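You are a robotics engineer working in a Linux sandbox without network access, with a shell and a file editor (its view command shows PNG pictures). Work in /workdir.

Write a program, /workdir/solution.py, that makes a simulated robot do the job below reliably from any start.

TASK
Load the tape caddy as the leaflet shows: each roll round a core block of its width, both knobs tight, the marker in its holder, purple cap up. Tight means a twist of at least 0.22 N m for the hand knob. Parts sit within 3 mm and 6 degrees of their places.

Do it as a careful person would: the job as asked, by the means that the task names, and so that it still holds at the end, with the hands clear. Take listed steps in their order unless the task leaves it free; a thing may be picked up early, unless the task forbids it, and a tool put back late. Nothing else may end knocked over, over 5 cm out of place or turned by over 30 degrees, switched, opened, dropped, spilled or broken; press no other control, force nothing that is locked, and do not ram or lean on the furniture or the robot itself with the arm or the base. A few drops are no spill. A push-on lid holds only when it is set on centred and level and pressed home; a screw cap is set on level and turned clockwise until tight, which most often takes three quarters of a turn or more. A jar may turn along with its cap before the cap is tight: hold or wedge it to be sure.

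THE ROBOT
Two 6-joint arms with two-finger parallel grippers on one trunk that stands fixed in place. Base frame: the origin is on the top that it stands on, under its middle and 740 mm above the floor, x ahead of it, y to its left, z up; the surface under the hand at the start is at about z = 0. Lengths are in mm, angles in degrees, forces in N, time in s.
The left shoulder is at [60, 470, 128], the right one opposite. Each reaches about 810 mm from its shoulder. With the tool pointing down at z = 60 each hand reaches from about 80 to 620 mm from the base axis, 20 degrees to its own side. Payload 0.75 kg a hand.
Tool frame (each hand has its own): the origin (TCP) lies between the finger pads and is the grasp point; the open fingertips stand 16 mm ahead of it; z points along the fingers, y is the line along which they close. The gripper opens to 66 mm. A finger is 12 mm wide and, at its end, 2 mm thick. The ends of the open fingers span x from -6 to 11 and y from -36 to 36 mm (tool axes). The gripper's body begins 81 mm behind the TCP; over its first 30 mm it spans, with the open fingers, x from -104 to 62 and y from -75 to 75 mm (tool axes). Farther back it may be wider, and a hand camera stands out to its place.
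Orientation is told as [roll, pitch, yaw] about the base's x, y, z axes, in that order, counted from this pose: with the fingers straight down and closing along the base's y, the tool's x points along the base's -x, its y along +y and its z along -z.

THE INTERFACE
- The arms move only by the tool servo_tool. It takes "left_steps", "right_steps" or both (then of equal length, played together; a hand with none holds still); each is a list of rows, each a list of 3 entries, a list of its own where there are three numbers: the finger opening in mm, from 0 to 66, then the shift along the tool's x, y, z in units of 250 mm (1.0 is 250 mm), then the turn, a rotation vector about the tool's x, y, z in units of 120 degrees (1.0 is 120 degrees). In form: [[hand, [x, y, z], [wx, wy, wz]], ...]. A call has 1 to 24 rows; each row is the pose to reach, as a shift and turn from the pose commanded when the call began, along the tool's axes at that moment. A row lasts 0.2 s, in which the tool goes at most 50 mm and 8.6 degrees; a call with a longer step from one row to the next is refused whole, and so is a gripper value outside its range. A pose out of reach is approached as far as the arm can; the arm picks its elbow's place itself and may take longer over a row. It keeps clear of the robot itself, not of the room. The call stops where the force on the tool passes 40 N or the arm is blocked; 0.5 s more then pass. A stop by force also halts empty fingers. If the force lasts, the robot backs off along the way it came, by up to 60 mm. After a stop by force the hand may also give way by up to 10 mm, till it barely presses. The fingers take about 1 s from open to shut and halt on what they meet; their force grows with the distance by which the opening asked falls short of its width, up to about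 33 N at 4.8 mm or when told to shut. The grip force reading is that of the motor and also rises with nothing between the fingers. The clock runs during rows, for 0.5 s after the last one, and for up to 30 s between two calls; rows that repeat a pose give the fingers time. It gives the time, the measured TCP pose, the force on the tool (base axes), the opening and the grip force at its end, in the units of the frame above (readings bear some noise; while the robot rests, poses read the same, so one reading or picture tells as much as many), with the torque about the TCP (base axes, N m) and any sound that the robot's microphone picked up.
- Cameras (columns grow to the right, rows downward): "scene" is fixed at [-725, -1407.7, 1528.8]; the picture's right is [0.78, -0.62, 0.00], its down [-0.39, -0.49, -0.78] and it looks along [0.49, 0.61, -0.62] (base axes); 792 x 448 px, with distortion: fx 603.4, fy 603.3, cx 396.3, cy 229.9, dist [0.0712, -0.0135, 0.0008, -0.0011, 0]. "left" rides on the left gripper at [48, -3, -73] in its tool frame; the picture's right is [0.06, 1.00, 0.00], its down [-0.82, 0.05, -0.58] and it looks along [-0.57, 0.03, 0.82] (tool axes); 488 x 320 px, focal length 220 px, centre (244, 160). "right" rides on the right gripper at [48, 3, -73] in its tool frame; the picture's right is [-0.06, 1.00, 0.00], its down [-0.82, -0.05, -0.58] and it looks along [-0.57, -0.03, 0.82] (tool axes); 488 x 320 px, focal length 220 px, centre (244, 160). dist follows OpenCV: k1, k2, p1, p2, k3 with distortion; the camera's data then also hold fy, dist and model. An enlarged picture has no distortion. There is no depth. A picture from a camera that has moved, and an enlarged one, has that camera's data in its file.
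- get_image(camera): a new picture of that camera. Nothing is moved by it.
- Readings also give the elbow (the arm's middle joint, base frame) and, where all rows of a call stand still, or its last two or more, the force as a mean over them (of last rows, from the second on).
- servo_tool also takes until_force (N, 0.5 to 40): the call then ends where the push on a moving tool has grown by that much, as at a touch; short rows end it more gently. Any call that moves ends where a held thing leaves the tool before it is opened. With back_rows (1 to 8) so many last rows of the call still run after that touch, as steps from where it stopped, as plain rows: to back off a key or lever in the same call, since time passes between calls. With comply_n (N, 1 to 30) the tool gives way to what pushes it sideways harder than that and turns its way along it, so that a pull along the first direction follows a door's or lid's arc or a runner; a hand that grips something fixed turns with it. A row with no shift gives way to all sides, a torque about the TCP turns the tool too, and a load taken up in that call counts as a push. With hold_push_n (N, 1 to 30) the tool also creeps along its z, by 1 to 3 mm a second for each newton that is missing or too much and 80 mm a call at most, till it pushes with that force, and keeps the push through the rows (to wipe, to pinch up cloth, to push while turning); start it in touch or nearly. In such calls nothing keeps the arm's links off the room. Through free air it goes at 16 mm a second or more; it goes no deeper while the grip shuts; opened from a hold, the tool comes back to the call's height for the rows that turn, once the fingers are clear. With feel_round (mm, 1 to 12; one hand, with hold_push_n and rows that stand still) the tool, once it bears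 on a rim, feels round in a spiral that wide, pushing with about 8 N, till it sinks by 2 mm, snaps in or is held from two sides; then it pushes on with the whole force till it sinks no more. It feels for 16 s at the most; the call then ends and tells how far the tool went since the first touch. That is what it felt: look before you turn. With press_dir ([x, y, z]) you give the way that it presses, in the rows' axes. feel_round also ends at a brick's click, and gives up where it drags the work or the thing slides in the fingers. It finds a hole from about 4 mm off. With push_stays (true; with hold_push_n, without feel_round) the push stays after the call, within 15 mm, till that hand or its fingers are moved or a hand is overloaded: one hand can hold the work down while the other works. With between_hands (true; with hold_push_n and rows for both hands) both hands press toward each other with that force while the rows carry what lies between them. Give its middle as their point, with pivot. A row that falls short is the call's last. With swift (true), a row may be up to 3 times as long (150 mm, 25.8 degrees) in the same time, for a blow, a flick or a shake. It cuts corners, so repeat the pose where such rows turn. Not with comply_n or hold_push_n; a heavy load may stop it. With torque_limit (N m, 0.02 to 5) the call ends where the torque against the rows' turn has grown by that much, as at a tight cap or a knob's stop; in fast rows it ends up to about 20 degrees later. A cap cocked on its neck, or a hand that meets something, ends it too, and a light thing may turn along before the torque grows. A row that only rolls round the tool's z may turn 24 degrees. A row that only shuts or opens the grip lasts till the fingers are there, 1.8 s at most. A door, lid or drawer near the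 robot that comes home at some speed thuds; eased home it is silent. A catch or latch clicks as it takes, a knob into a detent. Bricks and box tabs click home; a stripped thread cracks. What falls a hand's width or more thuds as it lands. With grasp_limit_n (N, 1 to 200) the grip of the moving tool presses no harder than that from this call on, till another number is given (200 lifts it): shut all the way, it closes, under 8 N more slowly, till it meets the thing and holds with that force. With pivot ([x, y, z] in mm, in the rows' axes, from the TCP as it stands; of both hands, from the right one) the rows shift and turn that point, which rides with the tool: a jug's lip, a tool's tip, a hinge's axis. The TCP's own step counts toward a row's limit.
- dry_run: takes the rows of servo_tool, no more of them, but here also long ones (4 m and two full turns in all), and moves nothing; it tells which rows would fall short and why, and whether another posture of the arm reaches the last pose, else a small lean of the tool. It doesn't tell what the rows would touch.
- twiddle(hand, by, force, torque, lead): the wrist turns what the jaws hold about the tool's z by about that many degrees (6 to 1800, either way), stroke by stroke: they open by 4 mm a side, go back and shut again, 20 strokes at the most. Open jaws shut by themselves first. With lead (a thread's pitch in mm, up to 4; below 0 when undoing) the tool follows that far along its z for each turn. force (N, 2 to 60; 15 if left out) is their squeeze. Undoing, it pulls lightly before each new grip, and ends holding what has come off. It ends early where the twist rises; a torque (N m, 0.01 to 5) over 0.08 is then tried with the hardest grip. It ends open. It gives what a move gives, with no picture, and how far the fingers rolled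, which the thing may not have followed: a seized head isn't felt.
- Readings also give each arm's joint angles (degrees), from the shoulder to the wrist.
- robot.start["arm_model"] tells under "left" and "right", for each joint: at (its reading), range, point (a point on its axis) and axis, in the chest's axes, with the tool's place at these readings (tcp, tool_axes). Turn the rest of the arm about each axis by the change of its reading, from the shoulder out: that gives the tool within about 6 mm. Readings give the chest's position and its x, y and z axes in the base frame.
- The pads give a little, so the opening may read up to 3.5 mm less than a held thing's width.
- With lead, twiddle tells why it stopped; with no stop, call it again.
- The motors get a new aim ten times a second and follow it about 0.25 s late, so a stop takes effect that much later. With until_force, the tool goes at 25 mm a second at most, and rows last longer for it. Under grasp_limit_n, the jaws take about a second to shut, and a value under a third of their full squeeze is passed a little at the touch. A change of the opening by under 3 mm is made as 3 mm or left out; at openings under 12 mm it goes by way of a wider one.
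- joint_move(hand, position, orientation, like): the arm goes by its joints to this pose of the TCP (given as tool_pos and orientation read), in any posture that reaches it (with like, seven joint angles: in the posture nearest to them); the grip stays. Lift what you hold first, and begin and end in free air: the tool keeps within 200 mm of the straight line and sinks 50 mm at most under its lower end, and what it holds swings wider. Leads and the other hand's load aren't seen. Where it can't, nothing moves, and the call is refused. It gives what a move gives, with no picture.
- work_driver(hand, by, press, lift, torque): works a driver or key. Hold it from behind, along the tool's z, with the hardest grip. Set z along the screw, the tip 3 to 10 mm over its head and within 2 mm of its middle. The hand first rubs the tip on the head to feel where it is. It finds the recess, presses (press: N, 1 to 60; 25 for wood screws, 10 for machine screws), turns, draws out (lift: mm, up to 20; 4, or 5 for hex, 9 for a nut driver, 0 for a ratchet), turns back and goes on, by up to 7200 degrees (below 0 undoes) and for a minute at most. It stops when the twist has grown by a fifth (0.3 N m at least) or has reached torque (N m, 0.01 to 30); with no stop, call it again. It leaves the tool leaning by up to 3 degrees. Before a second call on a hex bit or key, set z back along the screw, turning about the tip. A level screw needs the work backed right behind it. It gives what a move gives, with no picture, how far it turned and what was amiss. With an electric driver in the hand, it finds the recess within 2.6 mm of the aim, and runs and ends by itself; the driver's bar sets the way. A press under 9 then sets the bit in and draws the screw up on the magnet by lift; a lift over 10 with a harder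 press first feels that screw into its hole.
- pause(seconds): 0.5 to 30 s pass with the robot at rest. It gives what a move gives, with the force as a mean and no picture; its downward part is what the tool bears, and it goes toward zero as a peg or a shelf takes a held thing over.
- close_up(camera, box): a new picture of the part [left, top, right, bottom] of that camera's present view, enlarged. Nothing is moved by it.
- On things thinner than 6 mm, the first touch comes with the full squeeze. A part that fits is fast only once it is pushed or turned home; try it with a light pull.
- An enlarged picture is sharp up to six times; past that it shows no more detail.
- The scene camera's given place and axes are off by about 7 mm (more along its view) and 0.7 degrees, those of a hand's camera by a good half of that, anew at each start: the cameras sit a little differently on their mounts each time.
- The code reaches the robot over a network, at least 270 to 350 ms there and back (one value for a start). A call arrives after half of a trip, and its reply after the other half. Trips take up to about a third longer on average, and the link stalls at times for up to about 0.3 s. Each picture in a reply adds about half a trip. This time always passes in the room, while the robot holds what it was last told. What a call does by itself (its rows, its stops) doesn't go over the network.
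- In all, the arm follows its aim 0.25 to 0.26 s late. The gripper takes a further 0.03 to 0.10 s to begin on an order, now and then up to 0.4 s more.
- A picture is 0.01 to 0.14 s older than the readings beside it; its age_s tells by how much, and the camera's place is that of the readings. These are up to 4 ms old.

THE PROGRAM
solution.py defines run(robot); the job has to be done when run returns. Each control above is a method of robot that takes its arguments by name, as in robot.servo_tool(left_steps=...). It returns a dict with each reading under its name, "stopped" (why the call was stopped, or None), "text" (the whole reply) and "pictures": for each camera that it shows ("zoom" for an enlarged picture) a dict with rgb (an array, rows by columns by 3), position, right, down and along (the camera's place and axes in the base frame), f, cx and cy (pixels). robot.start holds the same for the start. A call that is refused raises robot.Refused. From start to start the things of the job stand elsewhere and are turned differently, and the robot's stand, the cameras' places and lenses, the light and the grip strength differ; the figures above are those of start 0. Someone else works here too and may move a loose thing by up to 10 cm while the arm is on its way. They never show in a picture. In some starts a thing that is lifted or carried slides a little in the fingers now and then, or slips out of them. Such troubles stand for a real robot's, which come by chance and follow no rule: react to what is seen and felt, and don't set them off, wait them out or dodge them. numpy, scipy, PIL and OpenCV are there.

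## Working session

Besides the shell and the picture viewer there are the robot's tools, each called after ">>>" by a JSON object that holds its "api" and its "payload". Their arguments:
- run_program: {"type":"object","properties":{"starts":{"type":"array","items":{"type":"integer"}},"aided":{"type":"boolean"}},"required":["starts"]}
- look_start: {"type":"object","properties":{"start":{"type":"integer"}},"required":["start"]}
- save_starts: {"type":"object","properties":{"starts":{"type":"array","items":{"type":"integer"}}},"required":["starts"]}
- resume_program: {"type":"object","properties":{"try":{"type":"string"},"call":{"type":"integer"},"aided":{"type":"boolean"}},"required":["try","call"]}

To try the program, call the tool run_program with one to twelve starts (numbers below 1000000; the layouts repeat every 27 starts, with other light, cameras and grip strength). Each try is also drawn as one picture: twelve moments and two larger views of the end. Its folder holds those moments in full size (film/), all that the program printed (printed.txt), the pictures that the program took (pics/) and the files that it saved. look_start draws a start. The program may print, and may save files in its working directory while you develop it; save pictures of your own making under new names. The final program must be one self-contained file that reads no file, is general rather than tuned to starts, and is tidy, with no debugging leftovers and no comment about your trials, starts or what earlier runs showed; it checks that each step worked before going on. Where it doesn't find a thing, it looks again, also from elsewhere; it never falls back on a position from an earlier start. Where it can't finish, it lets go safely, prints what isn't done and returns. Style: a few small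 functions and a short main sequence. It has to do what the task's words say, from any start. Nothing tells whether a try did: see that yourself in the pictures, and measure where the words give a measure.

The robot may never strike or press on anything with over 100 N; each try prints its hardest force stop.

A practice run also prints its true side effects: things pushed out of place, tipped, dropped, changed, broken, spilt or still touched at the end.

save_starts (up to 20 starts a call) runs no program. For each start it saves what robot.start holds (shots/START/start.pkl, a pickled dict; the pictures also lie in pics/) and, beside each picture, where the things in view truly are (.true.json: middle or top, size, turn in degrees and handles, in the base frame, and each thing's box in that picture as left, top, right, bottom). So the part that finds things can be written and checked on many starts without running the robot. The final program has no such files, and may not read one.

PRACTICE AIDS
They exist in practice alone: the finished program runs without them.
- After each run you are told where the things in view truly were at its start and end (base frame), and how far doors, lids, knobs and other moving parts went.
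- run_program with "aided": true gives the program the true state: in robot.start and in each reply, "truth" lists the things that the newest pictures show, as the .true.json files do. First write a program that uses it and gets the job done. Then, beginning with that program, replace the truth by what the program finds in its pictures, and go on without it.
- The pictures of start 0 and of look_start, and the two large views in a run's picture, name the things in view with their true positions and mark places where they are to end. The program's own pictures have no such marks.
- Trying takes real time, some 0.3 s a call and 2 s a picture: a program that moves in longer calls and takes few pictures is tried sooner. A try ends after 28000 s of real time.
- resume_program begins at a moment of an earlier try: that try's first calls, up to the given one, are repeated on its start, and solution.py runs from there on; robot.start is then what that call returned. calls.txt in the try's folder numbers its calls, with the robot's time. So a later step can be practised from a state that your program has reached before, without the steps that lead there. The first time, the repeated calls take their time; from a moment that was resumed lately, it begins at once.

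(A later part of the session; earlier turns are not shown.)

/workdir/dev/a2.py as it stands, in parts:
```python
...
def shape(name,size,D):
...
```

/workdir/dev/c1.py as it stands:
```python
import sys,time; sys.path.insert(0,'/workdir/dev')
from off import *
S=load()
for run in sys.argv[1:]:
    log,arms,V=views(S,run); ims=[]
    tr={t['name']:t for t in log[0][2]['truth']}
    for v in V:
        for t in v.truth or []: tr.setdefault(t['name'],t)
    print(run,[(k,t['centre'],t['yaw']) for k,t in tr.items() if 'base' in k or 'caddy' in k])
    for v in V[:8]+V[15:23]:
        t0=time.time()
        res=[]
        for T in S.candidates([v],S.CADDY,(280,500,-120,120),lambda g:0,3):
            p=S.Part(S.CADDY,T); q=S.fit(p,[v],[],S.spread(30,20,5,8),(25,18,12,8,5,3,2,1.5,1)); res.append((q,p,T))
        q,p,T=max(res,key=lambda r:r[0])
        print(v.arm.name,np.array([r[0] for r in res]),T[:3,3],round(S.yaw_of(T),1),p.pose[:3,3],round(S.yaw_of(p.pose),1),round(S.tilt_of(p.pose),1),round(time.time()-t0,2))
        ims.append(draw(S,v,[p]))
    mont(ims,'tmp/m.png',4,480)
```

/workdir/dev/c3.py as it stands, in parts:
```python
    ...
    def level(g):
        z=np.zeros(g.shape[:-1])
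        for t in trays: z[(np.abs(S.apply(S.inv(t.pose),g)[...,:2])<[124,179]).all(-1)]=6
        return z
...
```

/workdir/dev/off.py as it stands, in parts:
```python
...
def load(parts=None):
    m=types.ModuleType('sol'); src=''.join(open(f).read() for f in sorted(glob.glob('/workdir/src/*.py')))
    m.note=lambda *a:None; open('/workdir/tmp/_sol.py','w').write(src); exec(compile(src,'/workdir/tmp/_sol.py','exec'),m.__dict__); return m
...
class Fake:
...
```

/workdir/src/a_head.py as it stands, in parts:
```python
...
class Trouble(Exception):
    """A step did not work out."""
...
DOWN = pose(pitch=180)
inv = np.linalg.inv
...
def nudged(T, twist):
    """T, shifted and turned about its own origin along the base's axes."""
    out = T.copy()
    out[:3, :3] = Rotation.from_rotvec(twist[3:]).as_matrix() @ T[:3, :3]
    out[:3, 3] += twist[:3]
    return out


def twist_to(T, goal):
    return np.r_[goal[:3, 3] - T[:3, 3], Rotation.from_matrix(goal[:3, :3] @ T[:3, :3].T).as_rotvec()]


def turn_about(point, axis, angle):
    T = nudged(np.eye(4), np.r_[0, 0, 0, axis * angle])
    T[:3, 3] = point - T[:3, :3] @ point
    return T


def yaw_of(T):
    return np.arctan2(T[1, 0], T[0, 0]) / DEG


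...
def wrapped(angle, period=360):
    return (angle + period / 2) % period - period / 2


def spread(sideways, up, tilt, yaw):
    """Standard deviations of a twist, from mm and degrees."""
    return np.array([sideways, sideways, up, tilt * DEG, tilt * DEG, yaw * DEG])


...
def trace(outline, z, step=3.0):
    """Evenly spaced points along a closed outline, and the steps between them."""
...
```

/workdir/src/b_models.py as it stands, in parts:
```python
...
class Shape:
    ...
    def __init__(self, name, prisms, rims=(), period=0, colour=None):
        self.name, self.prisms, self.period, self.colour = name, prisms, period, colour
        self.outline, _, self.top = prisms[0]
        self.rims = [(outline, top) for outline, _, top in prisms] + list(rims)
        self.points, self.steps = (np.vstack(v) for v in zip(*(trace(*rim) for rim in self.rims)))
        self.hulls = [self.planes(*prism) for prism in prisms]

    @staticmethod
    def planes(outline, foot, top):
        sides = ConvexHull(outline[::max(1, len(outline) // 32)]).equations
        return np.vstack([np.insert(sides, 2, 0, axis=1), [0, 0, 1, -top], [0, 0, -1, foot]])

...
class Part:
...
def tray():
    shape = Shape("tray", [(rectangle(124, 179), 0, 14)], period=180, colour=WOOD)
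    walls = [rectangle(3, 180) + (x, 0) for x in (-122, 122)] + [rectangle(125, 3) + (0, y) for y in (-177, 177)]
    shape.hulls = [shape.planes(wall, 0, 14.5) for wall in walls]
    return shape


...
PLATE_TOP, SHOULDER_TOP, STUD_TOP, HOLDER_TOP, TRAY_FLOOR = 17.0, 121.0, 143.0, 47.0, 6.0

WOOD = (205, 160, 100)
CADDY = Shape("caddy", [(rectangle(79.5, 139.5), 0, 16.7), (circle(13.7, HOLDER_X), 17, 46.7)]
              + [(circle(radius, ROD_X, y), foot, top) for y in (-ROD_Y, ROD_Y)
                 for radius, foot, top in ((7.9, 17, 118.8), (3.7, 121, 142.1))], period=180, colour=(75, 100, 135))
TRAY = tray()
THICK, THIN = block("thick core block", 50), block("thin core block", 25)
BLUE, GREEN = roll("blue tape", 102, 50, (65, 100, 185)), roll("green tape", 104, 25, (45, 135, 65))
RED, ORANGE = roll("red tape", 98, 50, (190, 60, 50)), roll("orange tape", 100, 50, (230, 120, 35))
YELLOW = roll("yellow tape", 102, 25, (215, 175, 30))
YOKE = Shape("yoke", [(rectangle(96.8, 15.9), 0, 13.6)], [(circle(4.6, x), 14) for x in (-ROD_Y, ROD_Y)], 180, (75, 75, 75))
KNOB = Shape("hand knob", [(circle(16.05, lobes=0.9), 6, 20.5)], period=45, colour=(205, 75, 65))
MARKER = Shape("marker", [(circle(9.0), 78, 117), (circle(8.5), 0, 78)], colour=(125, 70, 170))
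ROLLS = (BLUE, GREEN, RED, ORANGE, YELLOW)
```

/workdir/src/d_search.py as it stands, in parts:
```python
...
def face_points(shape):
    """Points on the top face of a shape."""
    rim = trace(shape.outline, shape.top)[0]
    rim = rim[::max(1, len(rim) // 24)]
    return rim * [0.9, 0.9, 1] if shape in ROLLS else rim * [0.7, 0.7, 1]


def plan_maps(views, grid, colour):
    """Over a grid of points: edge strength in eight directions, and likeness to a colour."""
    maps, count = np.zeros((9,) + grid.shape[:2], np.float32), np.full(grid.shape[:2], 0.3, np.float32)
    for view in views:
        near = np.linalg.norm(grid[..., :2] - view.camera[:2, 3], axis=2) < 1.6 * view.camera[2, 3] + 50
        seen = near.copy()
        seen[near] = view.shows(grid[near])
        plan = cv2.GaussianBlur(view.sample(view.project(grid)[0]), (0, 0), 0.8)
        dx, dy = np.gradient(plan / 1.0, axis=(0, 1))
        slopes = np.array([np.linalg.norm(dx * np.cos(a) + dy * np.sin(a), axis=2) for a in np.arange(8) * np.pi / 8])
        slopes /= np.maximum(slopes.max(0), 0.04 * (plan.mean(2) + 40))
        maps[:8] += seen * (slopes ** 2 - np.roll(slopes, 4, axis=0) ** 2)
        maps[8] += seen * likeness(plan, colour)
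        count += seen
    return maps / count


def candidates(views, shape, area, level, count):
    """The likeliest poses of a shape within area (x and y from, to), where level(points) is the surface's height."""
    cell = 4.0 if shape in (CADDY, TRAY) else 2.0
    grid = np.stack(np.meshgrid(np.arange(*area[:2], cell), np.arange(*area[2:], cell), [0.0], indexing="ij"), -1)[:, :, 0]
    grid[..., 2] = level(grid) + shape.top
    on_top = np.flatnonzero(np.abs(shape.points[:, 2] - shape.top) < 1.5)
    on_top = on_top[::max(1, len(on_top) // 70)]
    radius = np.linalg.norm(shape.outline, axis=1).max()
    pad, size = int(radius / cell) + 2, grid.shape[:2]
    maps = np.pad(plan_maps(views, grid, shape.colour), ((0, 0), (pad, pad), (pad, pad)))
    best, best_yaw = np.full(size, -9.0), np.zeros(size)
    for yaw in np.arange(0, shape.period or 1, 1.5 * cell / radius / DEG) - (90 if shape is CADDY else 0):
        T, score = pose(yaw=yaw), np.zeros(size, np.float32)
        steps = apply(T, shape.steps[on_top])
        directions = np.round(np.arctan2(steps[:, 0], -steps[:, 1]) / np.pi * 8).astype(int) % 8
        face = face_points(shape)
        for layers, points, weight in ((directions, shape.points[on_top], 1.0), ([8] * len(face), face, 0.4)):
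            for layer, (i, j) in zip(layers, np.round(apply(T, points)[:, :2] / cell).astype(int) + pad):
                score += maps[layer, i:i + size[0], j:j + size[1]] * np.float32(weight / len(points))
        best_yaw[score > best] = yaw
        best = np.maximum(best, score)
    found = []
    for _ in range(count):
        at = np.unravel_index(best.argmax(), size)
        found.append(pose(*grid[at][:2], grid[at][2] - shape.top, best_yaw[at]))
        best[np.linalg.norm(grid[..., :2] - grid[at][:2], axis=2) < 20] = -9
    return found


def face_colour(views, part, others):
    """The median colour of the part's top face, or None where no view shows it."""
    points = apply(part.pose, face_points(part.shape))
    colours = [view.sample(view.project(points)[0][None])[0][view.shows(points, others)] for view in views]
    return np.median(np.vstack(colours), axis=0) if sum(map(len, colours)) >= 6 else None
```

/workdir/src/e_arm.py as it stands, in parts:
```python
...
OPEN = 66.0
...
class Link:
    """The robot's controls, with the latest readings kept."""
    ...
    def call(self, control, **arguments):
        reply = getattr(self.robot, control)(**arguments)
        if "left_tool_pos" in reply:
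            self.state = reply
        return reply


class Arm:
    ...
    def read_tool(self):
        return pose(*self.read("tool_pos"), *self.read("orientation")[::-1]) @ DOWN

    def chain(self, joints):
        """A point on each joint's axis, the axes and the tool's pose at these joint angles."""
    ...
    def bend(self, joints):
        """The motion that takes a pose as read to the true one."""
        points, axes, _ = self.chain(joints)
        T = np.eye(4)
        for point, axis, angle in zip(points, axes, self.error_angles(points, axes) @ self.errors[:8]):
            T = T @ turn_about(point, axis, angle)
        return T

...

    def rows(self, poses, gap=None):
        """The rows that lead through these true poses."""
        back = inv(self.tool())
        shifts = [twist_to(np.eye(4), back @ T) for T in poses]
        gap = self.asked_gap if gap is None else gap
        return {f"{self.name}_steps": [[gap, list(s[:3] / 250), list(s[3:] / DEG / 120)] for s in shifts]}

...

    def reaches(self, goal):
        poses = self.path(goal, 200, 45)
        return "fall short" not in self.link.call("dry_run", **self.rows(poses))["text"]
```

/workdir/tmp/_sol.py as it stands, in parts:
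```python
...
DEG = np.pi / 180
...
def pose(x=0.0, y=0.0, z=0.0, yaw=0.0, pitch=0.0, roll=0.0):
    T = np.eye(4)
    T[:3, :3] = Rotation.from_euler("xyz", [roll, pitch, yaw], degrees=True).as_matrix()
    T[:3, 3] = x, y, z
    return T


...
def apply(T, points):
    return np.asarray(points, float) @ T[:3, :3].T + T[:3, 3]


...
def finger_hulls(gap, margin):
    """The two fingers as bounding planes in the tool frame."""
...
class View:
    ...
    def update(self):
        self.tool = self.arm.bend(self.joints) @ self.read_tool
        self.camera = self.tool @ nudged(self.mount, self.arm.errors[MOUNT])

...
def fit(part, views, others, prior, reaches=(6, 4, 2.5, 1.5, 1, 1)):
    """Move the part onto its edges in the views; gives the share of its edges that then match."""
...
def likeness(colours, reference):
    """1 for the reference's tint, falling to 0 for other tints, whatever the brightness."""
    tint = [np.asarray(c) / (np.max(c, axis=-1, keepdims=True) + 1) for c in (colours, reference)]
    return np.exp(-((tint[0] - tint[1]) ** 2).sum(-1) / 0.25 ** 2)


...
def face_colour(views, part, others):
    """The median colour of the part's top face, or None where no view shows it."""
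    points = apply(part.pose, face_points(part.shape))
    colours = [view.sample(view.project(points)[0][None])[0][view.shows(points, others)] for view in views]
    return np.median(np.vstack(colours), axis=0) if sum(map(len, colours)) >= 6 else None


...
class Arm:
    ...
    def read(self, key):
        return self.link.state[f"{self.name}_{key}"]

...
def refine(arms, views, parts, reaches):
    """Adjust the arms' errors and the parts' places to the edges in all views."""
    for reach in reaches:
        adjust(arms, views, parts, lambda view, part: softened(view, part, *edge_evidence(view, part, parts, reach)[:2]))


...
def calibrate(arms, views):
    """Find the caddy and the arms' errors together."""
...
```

View /workdir/tmp/m.png

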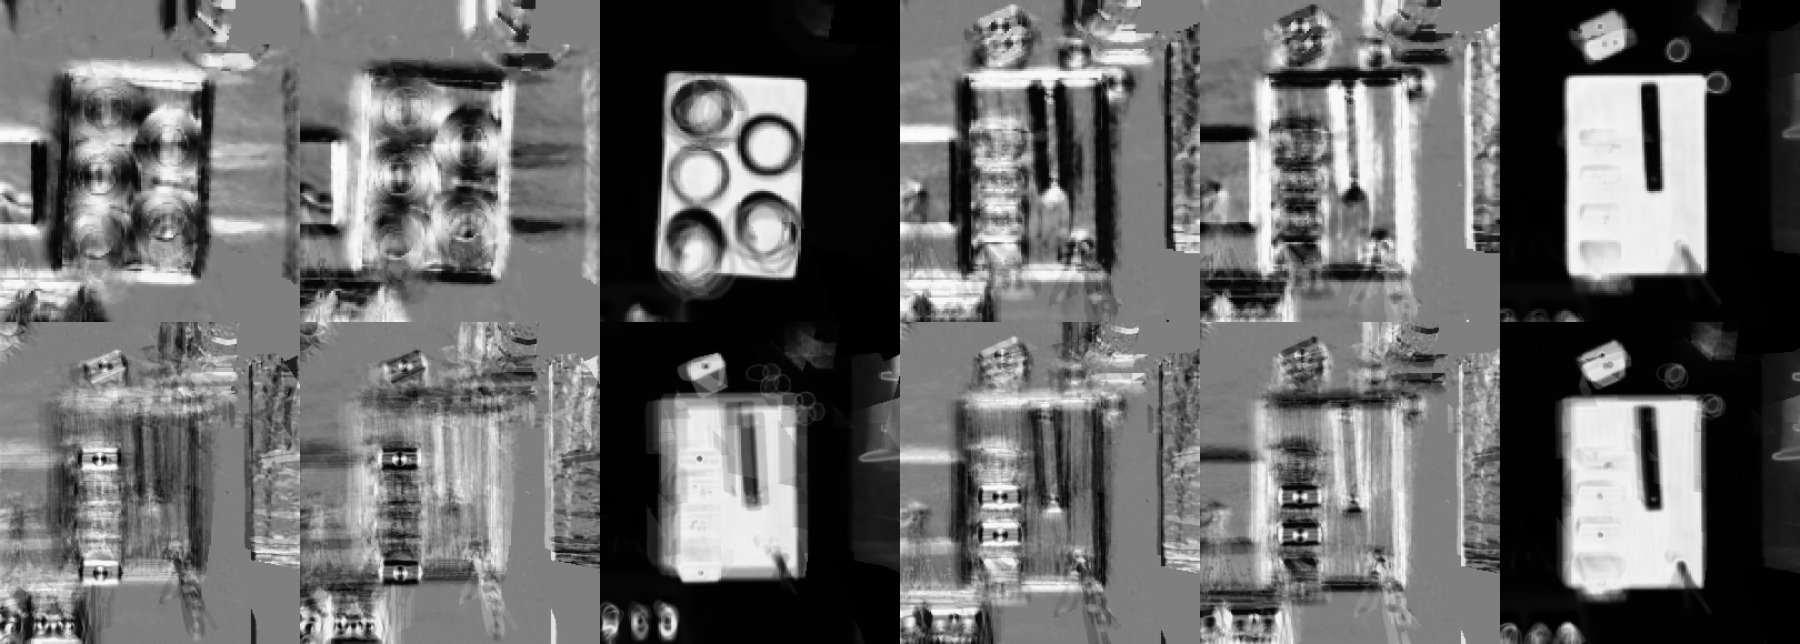

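```bash
cd /workdir && python3 - <<'EOF'
s=open('src/d_search.py').read()
a=s.index('def candidates'); b=s.index('def face_colour')
s=s[:a]+'''def candidates(views, shape, area, level, count):
    """The likeliest poses of a shape within area (x and y from, to), where level(points) is the surface's height."""
    cell, radius = 4.0 if shape.radius > 100 else 2.0, shape.radius
    pad = int(radius / cell) + 2
    axes = [np.arange(low - pad * cell, high + pad * cell, cell) for low, high in (area[:2], area[2:])]
    grid = np.stack(np.meshgrid(*axes, [0.0], indexing="ij"), -1)[:, :, 0]
    grid[..., 2] = level(grid) + shape.top
    maps, grid = plan_maps(views, grid, shape.colour, cell), grid[pad:-pad, pad:-pad]
    on_top, face = np.flatnonzero(np.abs(shape.points[:, 2] - shape.top) < 1.5), face_points(shape)
    on_top, size = on_top[::max(1, len(on_top) // 70)], grid.shape[:2]
    best, best_yaw = np.full(size, -9.0), np.zeros(size)
    for yaw in np.arange(0, shape.period or 1, 1.5 * cell / radius / DEG) - shape.period / 2:
        T, score = pose(yaw=yaw), np.zeros(size, np.float32)
        steps = apply(T, shape.steps[on_top])
        directions = np.round(np.arctan2(steps[:, 0], -steps[:, 1]) / np.pi * 8).astype(int) % 8
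        for layers, points, weight in ((directions, shape.points[on_top], 1.0), ([8] * len(face), face, 0.6)):
            for layer, (i, j) in zip(layers, np.round(apply(T, points)[:, :2] / cell).astype(int) + pad):
                score += maps[layer, i:i + size[0], j:j + size[1]] * np.float32(weight / len(points))
        best_yaw[score > best] = yaw
        best = np.maximum(best, score)
    found = []
    for _ in range(count):
        at = np.unravel_index(best.argmax(), size)
        found.append(pose(*grid[at][:2], grid[at][2] - shape.top, best_yaw[at]))
        best[np.linalg.norm(grid[..., :2] - grid[at][:2], axis=2) < 20] = -9
    return found


'''+s[b:]
s=s.replace('def plan_maps(views, grid, colour):','def plan_maps(views, grid, colour, cell):').replace('0.04 * (plan.mean(2) + 40)','0.02 * cell * (plan.mean(2) + 40)').replace('plan / 1.0','plan').replace('np.full(grid.shape[:2], 0.3, np.float32)','np.full(grid.shape[:2], 0.5, np.float32)')
open('src/d_search.py','w').write(s)
s=open('src/b_models.py').read()
s=s.replace('''        self.outline, _, self.top = prisms[0]
''','''        self.outline, _, self.top = prisms[0]
        self.radius = np.linalg.norm(self.outline, axis=1).max()
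''')
open('src/b_models.py','w').write(s)
EOF
python3 dev/c1.py runs/008_start7 runs/008_start2 | cut -c1-110; python3 dev/c3.py runs/008_start2 | tail -n +13
```

```text
runs/008_start7 [('caddy base', [388.0, -14.0, 72.0], -90.0)]
right [0.66 0.45 0.58] [368. -24.   0.] -0.1 [364.84 -23.93  11.42] -1.5 6.0 0.18
right [0.83 0.41 0.5 ] [380. -24.   0.] 2.1 [380.17 -20.61   0.72] -0.2 1.1 0.2
right [0.87 0.45 0.68] [384. -16.   0.] -0.1 [383.17 -19.59   0.61] -0.2 1.1 0.2
right [0.89 0.47 0.37] [388. -16.   0.] -0.1 [386.32 -18.66   0.62] 0.1 1.1 0.18
right [0.9  0.53 0.41] [384. -16.   0.] -2.2 [384.35 -17.2    0.98] -0.3 1.3 0.2
right [0.86 0.44 0.46] [376. -16.   0.] -0.1 [378.66 -18.73  -0.39] -0.2 1.4 0.19
right [0.44 0.74 0.41] [372. -12.   0.] -0.1 [375.01 -15.76  -1.3 ] -1.2 1.8 0.18
right [0.47 0.83 0.47] [372. -24.   0.] -0.1 [373.33 -20.42   3.26] -0.7 1.2 0.16
left [0.32 0.41 0.46] [464.  44.   0.] 89.8 [471.96  38.38  -2.13] 88.8 5.4 0.19
left [0.89 0.6  0.72] [408. -24.   0.] -0.1 [406.19 -20.6    6.05] -0.7 4.2 0.2
left [0.87 0.62 0.73] [404. -24.   0.] -0.1 [404.01 -22.58   1.99] -0.6 4.4 0.22
left [0.79 0.84 0.46] [400. -36.   0.] -2.2 [401.05 -25.14   2.48] -0.4 4.2 0.17
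left [0.76 0.46 0.83] [404. -28.   0.] -0.1 [403.03 -15.49   2.1 ] -0.4 4.4 0.19
left [0.92 0.42 0.72] [408. -24.   0.] -0.1 [406.64 -23.27   4.46] -0.7 4.6 0.2
left [0.31 0.75 0.36] [388. -24.   0.] 2.1 [399.15 -24.2   10.72] -0.8 6.1 0.19
left [0.9  0.9  0.26] [416. -36.   0.] -0.1 [403.94 -24.02  11.44] -0.4 3.6 0.18
runs/008_start2 [('caddy base', [390.0, -11.0, 72.0], -90.0)]
right [0.46 0.27 0.47] [432. -76.   0.] -90.0 [456.49 -81.39  -6.91] -92.3 3.3 0.19
right [0.8  0.43 0.8 ] [400.  16.   0.] -2.2 [398.17  -1.37  12.91] -1.4 2.7 0.2
right [0.86 0.86 0.45] [400.  16.   0.] -0.1 [395.97   0.72   8.62] -1.5 2.6 0.22
right [0.87 0.44 0.4 ] [392.   8.   0.] -0.1 [393.65   1.24   7.74] -1.4 2.3 0.17
right [0.88 0.53 0.35] [400.   0.   0.] -2.2 [398.19  -3.99   8.9 ] -1.8 1.9 0.2
right [0.85 0.52 0.32] [396.   4.   0.] -2.2 [393.95   2.07   8.72] -1.5 2.5 0.18
right [0.31 0.46 0.44] [392.  44.   0.] 2.1 [388.42  34.    14.86] -1.3 0.4 0.17
right [0.88 0.26 0.42] [404.   8.   0.] -4.4 [393.91  -1.56   9.7 ] -1.7 2.5 0.17
left [0.36 0.38 0.9 ] [420.  12.   0.] 6.3 [410.41   7.31  12.11] 5.6 2.1 0.18
left [0.84 0.71 0.34] [416.   4.   0.] 6.3 [417.91   4.24   3.27] 5.5 2.9 0.19
left [0.68 0.7  0.28] [412. -16.   0.] 4.2 [413.36  -5.3    9.29] 5.9 3.3 0.23
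left [0.69 0.51 0.81] [412. -20.   0.] 8.5 [411.34  -7.05   3.93] 6.1 2.9 0.17
left [0.82 0.83 0.53] [408.  24.   0.] 6.3 [406.4    5.84  -4.69] 5.0 2.3 0.19
left [0.86 0.37 0.69] [408.  -4.   0.] 6.3 [404.59  -1.85   6.51] 5.8 2.6 0.19
left [0.71 0.35 0.25] [388.   4.   0.] 8.5 [398.94   0.31   7.26] 5.6 6.3 0.17
left [0.65 0.78 0.81] [420.   8.   0.] -0.1 [403.23   9.99  14.21] 4.4 1.8 0.16
tray [374. 296.   0.] 88.39607279003542 [375.57 295.68  -0.  ] 87.8 0.52 0.54
tray [394. 296.   0.] 88.39607279003542 [392.97 294.71   0.  ] 87.7 0.37 0.7
tray [354. 300.   0.] 86.817346482159 [362.93 298.73  -0.  ] 86.7 0.52 0.87
tray [ 374. -304.    0.] -89.99999999999999 [ 374.42 -302.74   -0.  ] -90.2 0.65 0.56
tray [ 390. -292.    0.] -89.99999999999999 [ 386.2  -295.46    0.  ] -90.3 0.34 0.74
tray [ 354. -304.    0.] 89.97479909791184 [ 355.23 -302.71   -0.  ] 89.8 0.42 0.91
blue tape [254. 242.   6.] 0 [254.7  241.72   6.  ] 0.6 q 0.88 [ 65.77  99.32 157.67] 0.82 1.11
blue tape [484. 228.   6.] 0 [484.85 228.68   6.  ] -2.3 q 0.82 [209.68 106.96  36.13] 0.0 1.25
blue tape [450. 352.   6.] 0 [451.88 351.91   6.  ] 2.1 q 0.68 [163.22  60.67  45.76] 0.0 1.38
blue tape [314. 354.   6.] 0 [314.58 353.98   6.  ] 2.8 q 0.32 [100.14 126.21  71.42] 0.0 1.5
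green tape [318. 358.   6.] 0 [318.72 358.82   6.  ] -0.3 q 0.96 [ 56.11 128.25  67.36] 0.82 1.16
green tape [370. 236.   6.] 0 [370.38 235.32   6.  ] -0.1 q 0.64 [210.77 168.2   37.25] 0.0 1.3
green tape [252. 242.   6.] 0 [251.49 242.1    6.  ] -3.3 q 0.33 [ 72.48  74.63 104.52] 0.0 1.45
green tape [464. 352.   6.] 0 [464.41 352.31   6.  ] -1.1 q 0.39 [154.89  66.06  48.04] 0.0 1.57
red tape [452. 350.   6.] 0 [450.97 351.37   6.  ] 0.9 q 0.95 [165.98  61.19  46.93] 0.95 1.03
red tape [484. 228.   6.] 0 [483.5  229.12   6.  ] 0.9 q 0.73 [208.43 109.    38.18] 0.46 1.17
red tape [254. 242.   6.] 0 [254.89 241.83   6.  ] 4.1 q 0.65 [ 70.47  96.8  152.52] 0.0 1.32
red tape [356. 240.   6.] 0 [355.69 239.6    6.  ] 3.8 q 0.29 [153.46 120.52  50.52] 0.03 1.46
orange tape [484. 228.   6.] 0 [484.01 228.89   6.  ] 0.0 q 0.88 [209.96 107.77  35.25] 0.99 1.11
orange tape [452. 350.   6.] 0 [451.83 351.41   6.  ] 13.5 q 0.81 [164.7   60.67  45.69] 0.54 1.23
orange tape [254. 240.   6.] 0 [254.71 240.82   6.  ] 1.1 q 0.7 [ 68.32  97.64 154.34] 0.0 1.38
orange tape [358. 240.   6.] 0 [357.42 239.79   6.  ] 2.6 q 0.29 [151.6  121.1   50.06] 0.18 1.52
yellow tape [370. 236.   6.] 0 [369.69 235.51   6.  ] 0.8 q 0.71 [211.81 168.66  37.45] 0.97 1.09
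yellow tape [318. 358.   6.] 0 [318.46 358.53   6.  ] 2.9 q 0.85 [ 56.53 127.9   66.9 ] 0.0 1.21
yellow tape [368. 256.   6.] 0 [367.5  255.95   6.  ] 2.0 q 0.31 [126.88  98.9   51.04] 0.33 1.34
yellow tape [252. 242.   6.] 0 [251.85 242.03   6.  ] 2.5 q 0.31 [ 71.21  73.86 107.44] 0.0 1.49
thick core block [ 306. -238.    6.] -90 [ 305.83 -238.3     6.  ] -90.2 q 0.88 [216.97 174.7  114.52] 0.97 1.04
thick core block [ 510. -240.    6.] -90 [ 510.3  -239.64    6.  ] -90.5 q 0.84 [202.11 162.45 105.78] 0.97 1.15
thick core block [ 138. -248.    0.] 65 [ 136.82 -248.6     0.  ] 65.5 q 0.95 [215.89 175.58 115.57] 0.95 1.24
thick core block [ 428. -244.    6.] -90 [ 428.31 -242.76    6.  ] -89.9 q 0.38 [187.39 150.83  97.34] 0.98 1.34
thick core block [ 368. -246.    6.] -90 [ 368.09 -246.66    6.  ] -89.2 q 0.34 [165.14 132.03  85.4 ] 0.98 1.45
thick core block [ 480. -236.    6.] -90 [ 478.36 -238.57    6.  ] -89.2 q 0.28 [138.22 102.67  60.09] 0.93 1.56
thin core block [ 374. -240.    6.] -90 [ 373.57 -238.96    6.  ] -90.5 q 0.78 [203.6  163.69 104.82] 0.98 1.01
thin core block [ 442. -240.    6.] -90 [ 441.99 -239.55    6.  ] -90.8 q 0.77 [207.42 167.32 108.85] 0.97 1.11
thin core block [ 406. -238.    6.] 89 [ 407.68 -237.36    6.  ] 89.5 q 0.42 [120.5   93.35  59.95] 1.0 1.21
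thin core block [ 114. -240.    0.] 65 [ 115.3  -240.72   -0.  ] 65.4 q 0.33 [219.64 179.17 121.71] 0.91 1.28
thin core block [ 374. -220.    6.] 89 [ 373.69 -221.39    6.  ] 89.8 q 0.37 [168.27 138.81  88.28] 0.95 1.38
yoke [ 306. -330.    6.] -4 [ 305.72 -330.42    6.  ] -3.5 q 0.79 [78.97 77.16 74.17] 0.94 1.67
yoke [ 286. -328.    6.] -2 [ 289.49 -329.33    6.  ] -3.5 q 0.63 [80.17 78.27 75.65] 0.95 1.81
yoke [ 330. -332.    6.] -4 [ 331.92 -331.99    6.  ] -3.4 q 0.58 [73.51 71.82 69.21] 0.94 1.93
yoke [ 586. -120.    0.] 89 [ 587.22 -119.43   -0.  ] 89.9 q 0.51 [187.06 181.48 168.83] 0.87 2.05
hand knob [ 150. -376.    0.] -12 [ 149.84 -377.11    0.  ] -10.1 q 0.88 [201.04  87.19  78.66] 0.85 0.85
hand knob [ 208. -448.    0.] -2 [ 207.62 -448.01    0.  ] -1.9 q 0.88 [208.96  93.09  83.22] 0.81 0.93
hand knob [ 388. -334.    6.] -22 [ 389.14 -335.42    6.  ] -24.2 q 0.29 [72.35 63.93 56.66] 0.0 1.02
hand knob [ 374. -214.    6.] 18 [ 374.32 -215.03    6.  ] 21.2 q 0.39 [202.78 163.07 104.55] 0.03 1.12
hand knob [ 224. -326.    6.] -2 [ 221.81 -325.56    6.  ] -9.4 q 0.28 [85.41 82.53 77.4 ] 0.0 1.21
marker [ 502. -386.    6.] 0 [ 503.28 -385.53    6.  ] 3.2 q 0.54 [119.23  82.56 148.07] 0.66 0.74
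marker [ 484. -376.    6.] 0 [ 482.   -377.49    6.  ] 2.3 q 0.28 [ 94.35  61.15 111.5 ] 0.62 0.84
marker [ 278. -542.    0.] 0 [ 278.95 -540.09    0.  ] -0.2 q 0.07 [176.57 132.34  82.18] 0.0 0.93
marker [ 588. -462.    0.] 0 [ 586.56 -463.34   -0.  ] 0.0 q 0.07 [105.65 103.3   93.24] 0.0 1.01
```

```bash
cd /workdir && python3 - <<'EOF'
import pickle
log=pickle.load(open('runs/008_start2/log.pkl','rb'))
m=log[0][2]['arm_model']['right']; print(m['range'],m['at'])
print(log[1][2]['text'][:1500])
print([k for k in log[1][2]])
EOF
cat runs/008_start2/calls.txt | head -5
```

```text
[[-175.0, 175.0], [-104.0, 70.0], [0.0, 0.0], [2.0, 178.0], [-175.0, 175.0], [-105.0, 126.0], [-175.0, 175.0]] [21.62, 3.3, 0.0, 82.78, -0.04, 94.81, 21.49]
t: 2.3
left_tool_pos: [251.8, 348.9, 278.9]
left_orientation: [-0.5, -0.1, 0.0]
left_ft_force: [3.5, -2.2, 2.4]
left_ft_torque: [-0.05, -0.2, -0.03]
left_finger_gap: 66.0
left_grip_force: 0.1
left_joint angles: [31.9, -24.4, 0.0, 104.3, 0.4, 99.8, 32.0]
left_elbow: [1.0, 507.0, 425.9]
right_tool_pos: [406.8, -332.5, 244.9]
right_orientation: [-0.3, 0.8, 0.1]
right_ft_force: [2.1, 0.6, 1.6]
right_ft_torque: [-0.06, 0.09, 0.01]
right_finger_gap: 66.0
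right_grip_force: 0.0
right_joint angles: [21.6, 3.3, 0.0, 82.8, 0.1, 94.8, 21.5]
right_elbow: [131.2, -442.1, 424.1]
left joints allow a turn about the tool's z of: [200.0, -140.0]
chest position: [0.0, 0.1, 127.9]
chest axes: [[1.0, 0.0, 0.0], [0.0, 1.0, 0.0], [0.0, 0.0, 1.0]]
['stopped', 'text', 't', 'left_tool_pos', 'left_orientation', 'left_ft_force', 'left_ft_torque', 'left_finger_gap', 'left_grip_force', 'left_joint angles', 'left_elbow', 'right_tool_pos', 'right_orientation', 'right_ft_force', 'right_ft_torque', 'right_finger_gap', 'right_grip_force', 'right_joint angles', 'right_elbow', "left joints allow a turn about the tool's z of", 'chest position', 'chest axes', 'truth', 'pictures']
1 2.3 s servo_tool
2 5.0 s servo_tool
3 5.3 s get_image
4 8.4 s servo_tool
5 8.8 s get_image
```

```bash
cd /workdir && python3 - <<'EOF'
s=open('src/b_models.py').read()
s=s.replace('''        self.hulls = [self.planes(*prism) for prism in prisms]
''','''        self.hulls = [self.planes(*prism) for prism in prisms]
        rim = trace(self.outline, self.top, 6)[0]
        self.cloud = np.vstack([self.points] + [rim * [k, k, 1] for k in (0.75, 0.5, 0.25)])
''')
s=s.replace('''    shape.hulls = [shape.planes(wall, 0, 14.5) for wall in walls]
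''','''    shape.hulls, shape.cloud = [shape.planes(wall, 0, 14.5) for wall in walls], shape.points
''')
s=s.replace('WOOD = (205, 160, 100)','WOOD = (208, 166, 108)').replace('(65, 100, 185)','(64, 98, 168)').replace('(45, 135, 65)','(54, 130, 68)').replace('(190, 60, 50)','(175, 62, 50)').replace('(230, 120, 35)','(215, 110, 36)').replace('(215, 175, 30)','(212, 170, 36)').replace('(205, 75, 65)','(205, 85, 77)').replace('(125, 70, 170)','(120, 74, 156)')
open('src/b_models.py','w').write(s)

s=open('src/a_head.py').read()
s=s.replace('''def turn_about(''','''def raised(T, height):
    return nudged(T, np.r_[0, 0, height, 0, 0, 0])


def turn_about(''')
open('src/a_head.py','w').write(s)

s=open('src/e_arm.py').read()
a=s.index('    def rows('); b=s.index('    def reaches')
s=s[:a]+'''    def rates(self, joints):
        """The tool's twist for a turn of each joint by one radian."""
        points, axes, tool = self.chain(joints)
        return np.vstack([np.cross(axes, tool[:3, 3] - points).T, axes.T])

    def rows(self, poses):
        """The rows that lead through these true poses."""
        joints, read, rows = self.joints(), self.read_tool(), []
        remainder, scale = inv(self.chain(joints)[2]) @ read, spread(1, 1, 0.3, 0.3)
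        for T in poses:
            miss = twist_to(self.bend(joints) @ self.chain(joints)[2] @ remainder, T) / scale
            rates = self.rates(joints) / scale[:, None]
            joints = joints + np.linalg.solve(rates.T @ rates + 200 * np.eye(6), rates.T @ miss) / DEG
            twist = twist_to(np.eye(4), inv(self.bend(joints) @ read) @ T) / spread(250, 250, 120, 120)
            rows.append([self.asked_gap, *twist.round(6).reshape(2, 3).tolist()])
        return {f"{self.name}_steps": rows}

    def command(self, control, **arguments):
        reply = self.link.call(control, **arguments)
        if self.held:
            self.held.pose = self.tool() @ self.grip
        if reply["stopped"]: note("stopped", self.name, reply["stopped"], self.tool()[:3, 3], self.read("ft_force"))  #DBG
        return reply

    def follow(self, poses, **options):
        """Gives why the arm was stopped on its way through the poses, or None."""
        return self.command("servo_tool", **self.rows(poses), **options)["stopped"]

    def jaws(self, gap):
        self.asked_gap = float(np.clip(gap, 0, OPEN))
        self.follow([self.tool()] * 2)

    def path(self, start, goal, step=40.0, turn=7.6):
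        """Poses on the straight way to goal; the wrist turns the way round that its joint allows."""
        first, last = (wrapped(yaw_of(T @ DOWN) + 40 * self.side) for T in (start, goal))
        rest = twist_to(start, nudged(goal, np.r_[0, 0, 0, 0, 0, (first - last) * DEG]))
        angle = np.hypot(last - first, np.linalg.norm(rest[3:]) / DEG)
        count = int(max(np.linalg.norm(rest[:3]) / step, angle / turn)) + 1
        return [nudged(nudged(start, t * rest), np.r_[0, 0, 0, 0, 0, t * (last - first) * DEG])
                for t in np.arange(1, count + 1) / count]

    def glide(self, poses):
        if stopped := self.follow(poses):
            raise Trouble(f"the {self.name} arm was stopped: {stopped}")

    def move(self, goal, step=40.0):
        while len(poses := self.path(self.tool(), goal, step)) > 23:
            self.glide(poses[:20])
            if np.linalg.norm(twist_to(self.tool(), poses[19]) / spread(60, 60, 20, 20)) > 1:
                raise Trouble(f"the {self.name} arm fell short")
        self.glide(poses + poses[-1:])

    def feel(self, goal, force):
        """Go slowly to goal, but no farther than to a touch; gives how far short of it the hand then is."""
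        start = self.tool()
        step = max(4.0, np.linalg.norm(twist_to(start, goal)[:3]) / 22)
        self.follow(self.path(start, goal, step), until_force=force)
        note("feel", twist_to(self.tool(), goal) / spread(1, 1, 1, 1), self.read("ft_force"))  #DBG
        return self.tool()[2, 3] - goal[2, 3]

    def settle(self, goal, within=0.7, tries=8):
        """Come to goal with every joint moving as it will on the way down, so that friction is taken up."""
        for attempt in range(tries):
            tool = self.tool()
            error = twist_to(tool, goal)
            if attempt: note("  settle", error / spread(1, 1, 1, 1))  #DBG
            if attempt and (np.abs(error) < spread(within, 2.5, 0.6, 0.5 * within + 0.1)).all():
                break
            rates = self.rates(self.joints())
            sinking = np.linalg.lstsq(rates, [0, 0, -1, 0, 0, 0], rcond=None)[0] / DEG
            senses = np.where(np.abs(sinking) > 0.02, np.sign(sinking), 1)
            back = -rates @ (senses * [0.6, 2.2, 1.8, 1.0, 1.3, 1.0] * DEG)
            back[2] = max(back[2], 18)
            aim = nudged(tool, error * (1 if attempt < 2 else 0.7))
            self.glide([nudged(aim, back * k) for k in (0.7, 1, 1, 0.7, 0.4, 0.2, 0, 0)])

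    def reaches(self, goal):
        return "fall short" not in self.link.call("dry_run", **self.rows(self.path(self.tool(), goal, 100, 20)))["text"]
'''
open('src/e_arm.py','w').write(s)
EOF
cat > src/g_scene.py <<'EOF'


# ---------------------------------------------------------------- the scene

# Poses to look from: x, distance to the arm's own side, z, yaw toward the middle, pitch.
CADDY_LOOKS = ((250, 90, 250, 0, 0), (330, 150, 240, 70, 0), (390, 100, 210, 90, 0), (390, 70, 200, 125, 0),
               (380, 160, 220, 90, -20), (350, 50, 200, 45, 0), (270, 10, 190, -10, 0), (240, 40, 210, 20, 15))
TABLE_LOOKS = ((200, 130, 250, -10, 0), (190, 290, 280, 0, 0), (320, 290, 280, 0, 0), (430, 330, 230, 0, 0),
               (340, 310, 260, -85, 0), (310, 400, 260, 100, 0), (330, 300, 260, 165, 0))
REST = (280, 350, 260, 45, 0)
TABLE = (60, 620, -580, 580)
LOOSE = [THICK] * 3 + [THIN] * 2 + list(ROLLS) + [YOKE, KNOB, KNOB, MARKER]
HAND = (((-15, -75, -111), (15, 75, -81)), ((25, -22, -111), (62, 22, -62)),
        ((-104, -22, -135), (-60, 22, -95)), ((-35, -35, -230), (35, 35, -111)))


def posture(arm, x, y, z, yaw, pitch):
    return pose(x, arm.side * y, z, -arm.side * yaw, pitch) @ DOWN


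def hand_hulls(gap):
    boxes = [np.vstack([np.c_[-np.eye(3), low], np.c_[np.eye(3), np.negative(high)]]) for low, high in HAND]
    return finger_hulls(gap, 0) + boxes


def overlap(a, b):
    """Do two parts claim the same room?"""
    points = apply(inv(a.pose) @ b.pose, b.shape.cloud * [1, 1, 0] + [0, 0, 12])
    return ((points @ a.shape.hulls[0][:, :3].T + a.shape.hulls[0][:, 3]).max(1) < -3).any()


class Scene:
    """Both arms and all that they have seen."""

    def __init__(self, robot):
        link = Link(robot)
        self.arms = self.left, self.right = Arm(link, "left"), Arm(link, "right")
        self.caddy, self.parts = None, []

    def others(self, part):
        return [other for other in self.parts if other is not part]

    def level(self, points):
        """The height of what a part would stand on."""
        height = np.zeros(points.shape[:-1])
        for part in self.parts:
            if part.shape in (TRAY, CADDY):
                over = (np.abs(apply(inv(part.pose), points)[..., :2]) < part.shape.outline[0]).all(-1)
                height[over] = TRAY_FLOOR if part.shape is TRAY else PLATE_TOP
        return height

    def rate(self, part, views, others):
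        """Fit a standing part to the views and tell how well its edges and its colour agree with them."""
        match = fit(part, views, others, spread(6, 0.3, 0.05, 10), (7, 4, 2.5, 1.5, 1))
        colour = face_colour(views, part, others)
        return 0.0 if colour is None else match * likeness(colour, part.shape.colour) ** 0.25

    def find(self, shapes, views, area, others, guesses=()):
        """Those of the shapes that the views show standing within area, clear of the other parts."""
        tries = [Part(shape, T) for shape in dict.fromkeys(shapes)
                 for T in [*guesses, *candidates(views, shape, area, self.level, shapes.count(shape) + 3)]]
        rating = {part: self.rate(part, views, others) for part in tries}
        found, solid = [], [other for other in others if other.shape not in (TRAY, CADDY)]
        for part in sorted(tries, key=rating.get, reverse=True):
            wanted = sum(other.shape is part.shape for other in found) < shapes.count(part.shape)
            if wanted and rating[part] > 0.45 and not any(overlap(part, b) or overlap(b, part) for b in solid + found):
                found.append(part)
                note("found", part.shape.name, part.pose[:3, 3], yaw_of(part.pose), rating[part], face_colour(views, part, others))  #DBG
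        return found

    def tour(self, arm, looks):
        self.rest(self.left if arm is self.right else self.right)
        views = []
        for look in looks:
            arm.move(posture(arm, *look))
            views.append(arm.look())
        return views

    def survey(self):
        """Calibrate on the caddy, then find the trays and every loose part."""
        tours = [self.tour(arm, CADDY_LOOKS + TABLE_LOOKS) for arm in (self.right, self.left)]
        self.inventory(tours)

    def inventory(self, tours):
        views = tours[0] + tours[1]
        self.caddy = calibrate(self.arms, [view for tour in tours for view in tour[:len(CADDY_LOOKS)]])
        self.parts = [self.caddy]
        for view in views:
            view.update()
        for tour, area in zip(tours, ((230, 530, -420, -180), (230, 530, 180, 420))):
            trays = [Part(TRAY, T) for T in candidates(tour, TRAY, area, lambda grid: 0, 1)]
            self.parts.append(max(trays, key=lambda tray: self.rate(tray, tour, self.parts)))
        self.parts += self.find(LOOSE, views, TABLE, self.parts)
        refine(self.arms, views, [part for part in self.parts if part.shape not in (TRAY, MARKER)], (3, 1.5, 1))
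        for arm in self.arms: note(arm.name, arm.errors[:8] / DEG, arm.errors[8:11], arm.errors[11:] / DEG)  #DBG
        note("caddy", self.caddy.pose[:3, 3], yaw_of(self.caddy.pose))  #DBG

    def clearance(self, arm, tools, gap, ignored=None):
        """The least distance of the hand, and of what it holds, from everything else at these poses."""
        cloud = np.vstack([apply(part.pose, part.shape.cloud) for part in self.parts if part not in (arm.held, ignored)])
        bodies = [(np.eye(4), hull) for hull in hand_hulls(gap)]
        bodies += [(arm.grip, hull) for hull in arm.held.shape.hulls] if arm.held else []
        least = np.inf
        for tool in tools:
            for frame, hull in bodies:
                least = min(least, (apply(inv(tool @ frame), cloud) @ hull[:, :3].T + hull[:, 3]).max(1).min())
        return least

    def travel(self, arm, goal):
        """Rise as far as needed, cross over and come down to goal."""
        start = arm.tool()
        for height in np.arange(max(start[2, 3], goal[2, 3]), 330, 8):
            ends = [raised(T, height - T[2, 3]) for T in (start, goal)]
            if not self.parts or self.clearance(arm, ends[:1] + arm.path(*ends, 20), arm.asked_gap) > 18:
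                break
        for waypoint in (*ends, goal):
            if np.linalg.norm(twist_to(arm.tool(), waypoint) / spread(12, 10, 3, 3)) > 1:
                arm.move(waypoint)

    def rest(self, arm):
        """Take the arm back to its own side."""
        if arm.side * arm.tool()[1, 3] < REST[1] - 80:
            self.travel(arm, posture(arm, *REST))
EOF
cat > dev/c5.py <<'EOF'
import sys,time; sys.path.insert(0,'/workdir/dev')
from off import *
S=load()
def note(*a): print(' '.join(f'{x:.2f}' if isinstance(x,float) else str(x) for x in a))
S.note=note
for run in sys.argv[1:]:
    log,arms,V=views(S,run); t0=time.time()
    sc=S.Scene(Fake(log[0][2])); sc.arms=sc.left,sc.right=arms['left'],arms['right']
    sc.inventory([V[:15],V[15:30]]); print(run,len(sc.parts),time.time()-t0)
    tr={}
    for n,k,r in log:
        for t in r.get('truth') or []: tr[tuple(t['centre'])]=t
    for p in sc.parts:
        c=min(tr,key=lambda c:np.hypot(*(p.pose[:2,3]-c[:2]))); print('    ',p.shape.name,'|',tr[c]['name'],p.pose[:2,3]-c[:2],round(S.wrapped(S.yaw_of(p.pose)-tr[c]['yaw'],p.shape.period or 1e-9),1),round(p.pose[2,3],1))
EOF
python3 dev/c5.py runs/008_start12 runs/008_start7; python3 dev/c5.py runs/008_start10 | grep -v '|'
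```

```text
found thin core block [ 379.44 -234.93    5.6 ] -89.92 0.93 [222.4  185.99 123.22]
found orange tape [497.79 257.41   5.81] -1.77 0.91 [218.91 118.13  45.  ]
found thick core block [ 515.26 -235.17    5.72] -89.87 0.90 [219.87 179.91 120.81]
found thick core block [ 150.07 -237.72   -0.17] -69.42 0.90 [228.75 185.76 125.64]
found hand knob [ 305.62 -461.01   -0.13] 6.87 0.90 [238.12 109.8   97.83]
found blue tape [268.66 239.52   6.29] -4.48 0.89 [ 76.17 103.77 162.9 ]
found green tape [316.54 364.     5.83] -2.12 0.89 [ 67.56 136.97  78.89]
found red tape [448.76 374.27   5.86] 0.13 0.88 [180.14  78.05  59.68]
found thin core block [ 447.32 -234.82    5.66] -89.86 0.87 [226.89 185.07 122.07]
found thick core block [ 282.34 -243.58    5.43] 57.60 0.87 [230.98 188.28 124.45]
found hand knob [ 136.93 -349.74   -0.17] 3.08 0.85 [218.56 101.08  84.34]
found yoke [ 349.71 -317.83    5.74] -0.17 0.79 [78.22 73.81 67.76]
found yellow tape [383.56 248.75   5.59] 0.68 0.77 [222.38 179.29  43.92]
found marker [ 509.64 -380.44    6.15] 5.95 0.64 [138.93  94.69 164.46]
left [ 0.68  0.24 -0.13 -1.94 -0.48  4.26  0.09 -0.03] [ 4.12  0.8  -1.21] [-0.1  -0.18 -0.12]
right [-0.17 -0.18  0.2   0.44 -0.53 -1.46  0.22 -0.01] [ 2.49 -0.35 -0.6 ] [ 0.02 -0.05 -0.05]
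caddy [388.18 -14.79   0.  ] -0.45
runs/008_start12 17 62.250298500061035
     caddy | caddy base [1.18 0.21] 89.6 0.0
     tray | parts tray [1.02 0.93] -0.2 -0.0
     tray | parts tray [2.11 0.28] -0.7 0.4
     thin core block | thin core block [ 1.21 -0.01] -0.0 5.6
     orange tape | orange court tape [1.62 0.45] 0.0 5.8
     thick core block | thick core block [ 1.12 -0.02] 0.1 5.7
     thick core block | thick core block [1.5  0.46] -0.3 -0.2
     hand knob | hand knob [ 0.53 -0.29] 1.1 -0.1
     blue tape | blue court tape [1.36 1.22] 0.0 6.3
     green tape | green court tape [2.1 0.6] 0.0 5.8
     red tape | red court tape [2.59 1.18] -0.0 5.9
     thin core block | thin core block [1.14 0.02] -0.0 5.7
     thick core block | thick core block [ 1.14 -0.06] -0.3 5.4
     hand knob | hand knob [ 1.32 -0.56] -0.0 -0.2
     yoke | carrying yoke [ 1.19 -0.13] 0.0 5.7
     yellow tape | yellow court tape [2.23 0.48] -0.0 5.6
     marker | chalk marker [ 1.64 -0.44] -0.0 6.2
found thick core block [ 310.17 -234.6     5.61] -89.50 0.94 [240.13 196.52 133.87]
found thin core block [ 378.27 -234.19    5.71] -89.51 0.93 [234.04 191.4  132.7 ]
found thick core block [ 138.02 -310.37   -0.26] 6.25 0.92 [240.44 196.46 137.23]
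found thick core block [ 514.36 -233.22    5.79] -89.62 0.91 [235.55 193.17 132.28]
found green tape [302.46 359.92   6.27] -1.82 0.89 [ 75.99 149.25  85.34]
found red tape [434.82 356.4    6.61] 5.27 0.88 [194.22  79.81  65.91]
found hand knob [ 331.55 -457.44   -0.01] 7.79 0.87 [233.29 111.54 101.27]
found thin core block [ 446.35 -233.76    5.73] -89.73 0.87 [237.66 195.55 133.45]
found hand knob [ 268.76 -464.26   -0.01] -14.84 0.86 [237.46 115.76 105.41]
found blue tape [242.33 241.22   6.29] -0.37 0.85 [ 86.51 117.17 186.99]
found orange tape [472.33 235.24   6.28] -0.81 0.85 [232.67 122.    45.07]
found yoke [ 334.15 -352.43    5.89] -11.27 0.83 [91.83 85.44 78.65]
found yellow tape [357.95 238.45   5.69] -3.44 0.77 [235.62 189.86  46.8 ]
found marker [ 509.81 -378.66    6.09] -2.15 0.69 [139.19  97.55 171.31]
left [-1.61 -0.3  -0.06  3.51  2.26  0.74  0.25 -0.01] [ 3.04 -1.21  4.  ] [0.33 0.09 0.26]
right [ 0.8  -0.4   0.31 -1.32 -0.44 -0.49  0.14 -0.11] [-3.9  -1.06  1.21] [-0.18 -0.26  0.16]
caddy [385.19 -14.46   0.  ] 0.81
runs/008_start7 17 60.63441491127014
     caddy | caddy base [-2.81 -0.46] -89.2 0.0
     tray | parts tray [0.63 1.01] 0.3 -0.2
     tray | parts tray [-5.39  0.59] 0.6 -0.3
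     thick core block | thick core block [-0.76 -0.27] 0.5 5.6
     thin core block | thin core block [-0.81  0.18] 0.5 5.7
     thick core block | thick core block [-0.   -1.23] 0.3 -0.3
     thick core block | thick core block [-0.54  1.16] 0.5 5.8
     green tape | green court tape [-6.17 -0.99] 0.0 6.3
     red tape | red court tape [-6.59  0.51] -0.0 6.6
     hand knob | hand knob [ 0.55 -0.12] 0.9 -0.0
     thin core block | thin core block [-0.71  0.61] 0.2 5.7
     hand knob | hand knob [0.75 0.02] 0.7 -0.0
     blue tape | blue court tape [-5.37 -1.61] 0.0 6.3
     orange tape | orange court tape [-5.52  0.43] -0.0 6.3
     yoke | carrying yoke [ 0.11 -0.09] 0.8 5.9
     yellow tape | yellow court tape [-5.1  -0.42] 0.0 5.7
     marker | chalk marker [1.81 1.34] 0.0 6.1
found thick core block [ 515.87 -234.02    5.79] 90.24 0.91 [231.13 189.33 125.34]
found thin core block [ 380.1  -234.19    5.66] -89.82 0.89 [222.7  181.44 120.56]
found thick core block [ 143.93 -270.74   -0.34] 64.60 0.89 [250.14 202.75 139.48]
found thick core block [ 306.67 -211.14    5.45] 2.72 0.87 [244.99 202.49 134.88]
found hand knob [ 216.42 -471.58   -0.07] 4.37 0.86 [240.76 114.76 103.84]
found blue tape [265.01 242.1    6.44] 1.45 0.84 [ 76.85 107.49 169.95]
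found thin core block [ 447.96 -234.08    5.64] -89.87 0.82 [239.18 195.79 129.15]
found orange tape [495.17 238.11   5.86] 0.88 0.81 [224.73 118.85  46.81]
found yoke [ 353.33 -374.58    5.79] -7.74 0.80 [91.2  83.88 76.56]
found hand knob [ 302.36 -462.02   -0.14] -12.24 0.80 [242.26 130.11 116.76]
found red tape [456.83 360.11   5.97] -1.78 0.78 [184.12  78.68  59.53]
found green tape [324.37 362.03   5.88] 1.78 0.77 [ 70.73 136.2   75.57]
found yellow tape [380.33 240.6    5.65] -2.73 0.70 [225.24 181.41  47.84]
found marker [ 510.69 -379.57    6.29] 3.84 0.61 [150.48  99.97 166.2 ]
left [-0.18 -0.26  0.18 -0.27  0.94 -1.32  0.53 -0.15] [-3.83 -1.85  0.15] [-0.74 -0.11 -0.03]
right [ 0.33 -0.29  0.38  0.12 -0.91  2.25  0.16 -0.06] [-4.28 -5.58  4.67] [-0.04  0.13  0.15]
caddy [392.61 -10.26   0.  ] 1.95
runs/008_start10 17 59.591147661209106
```

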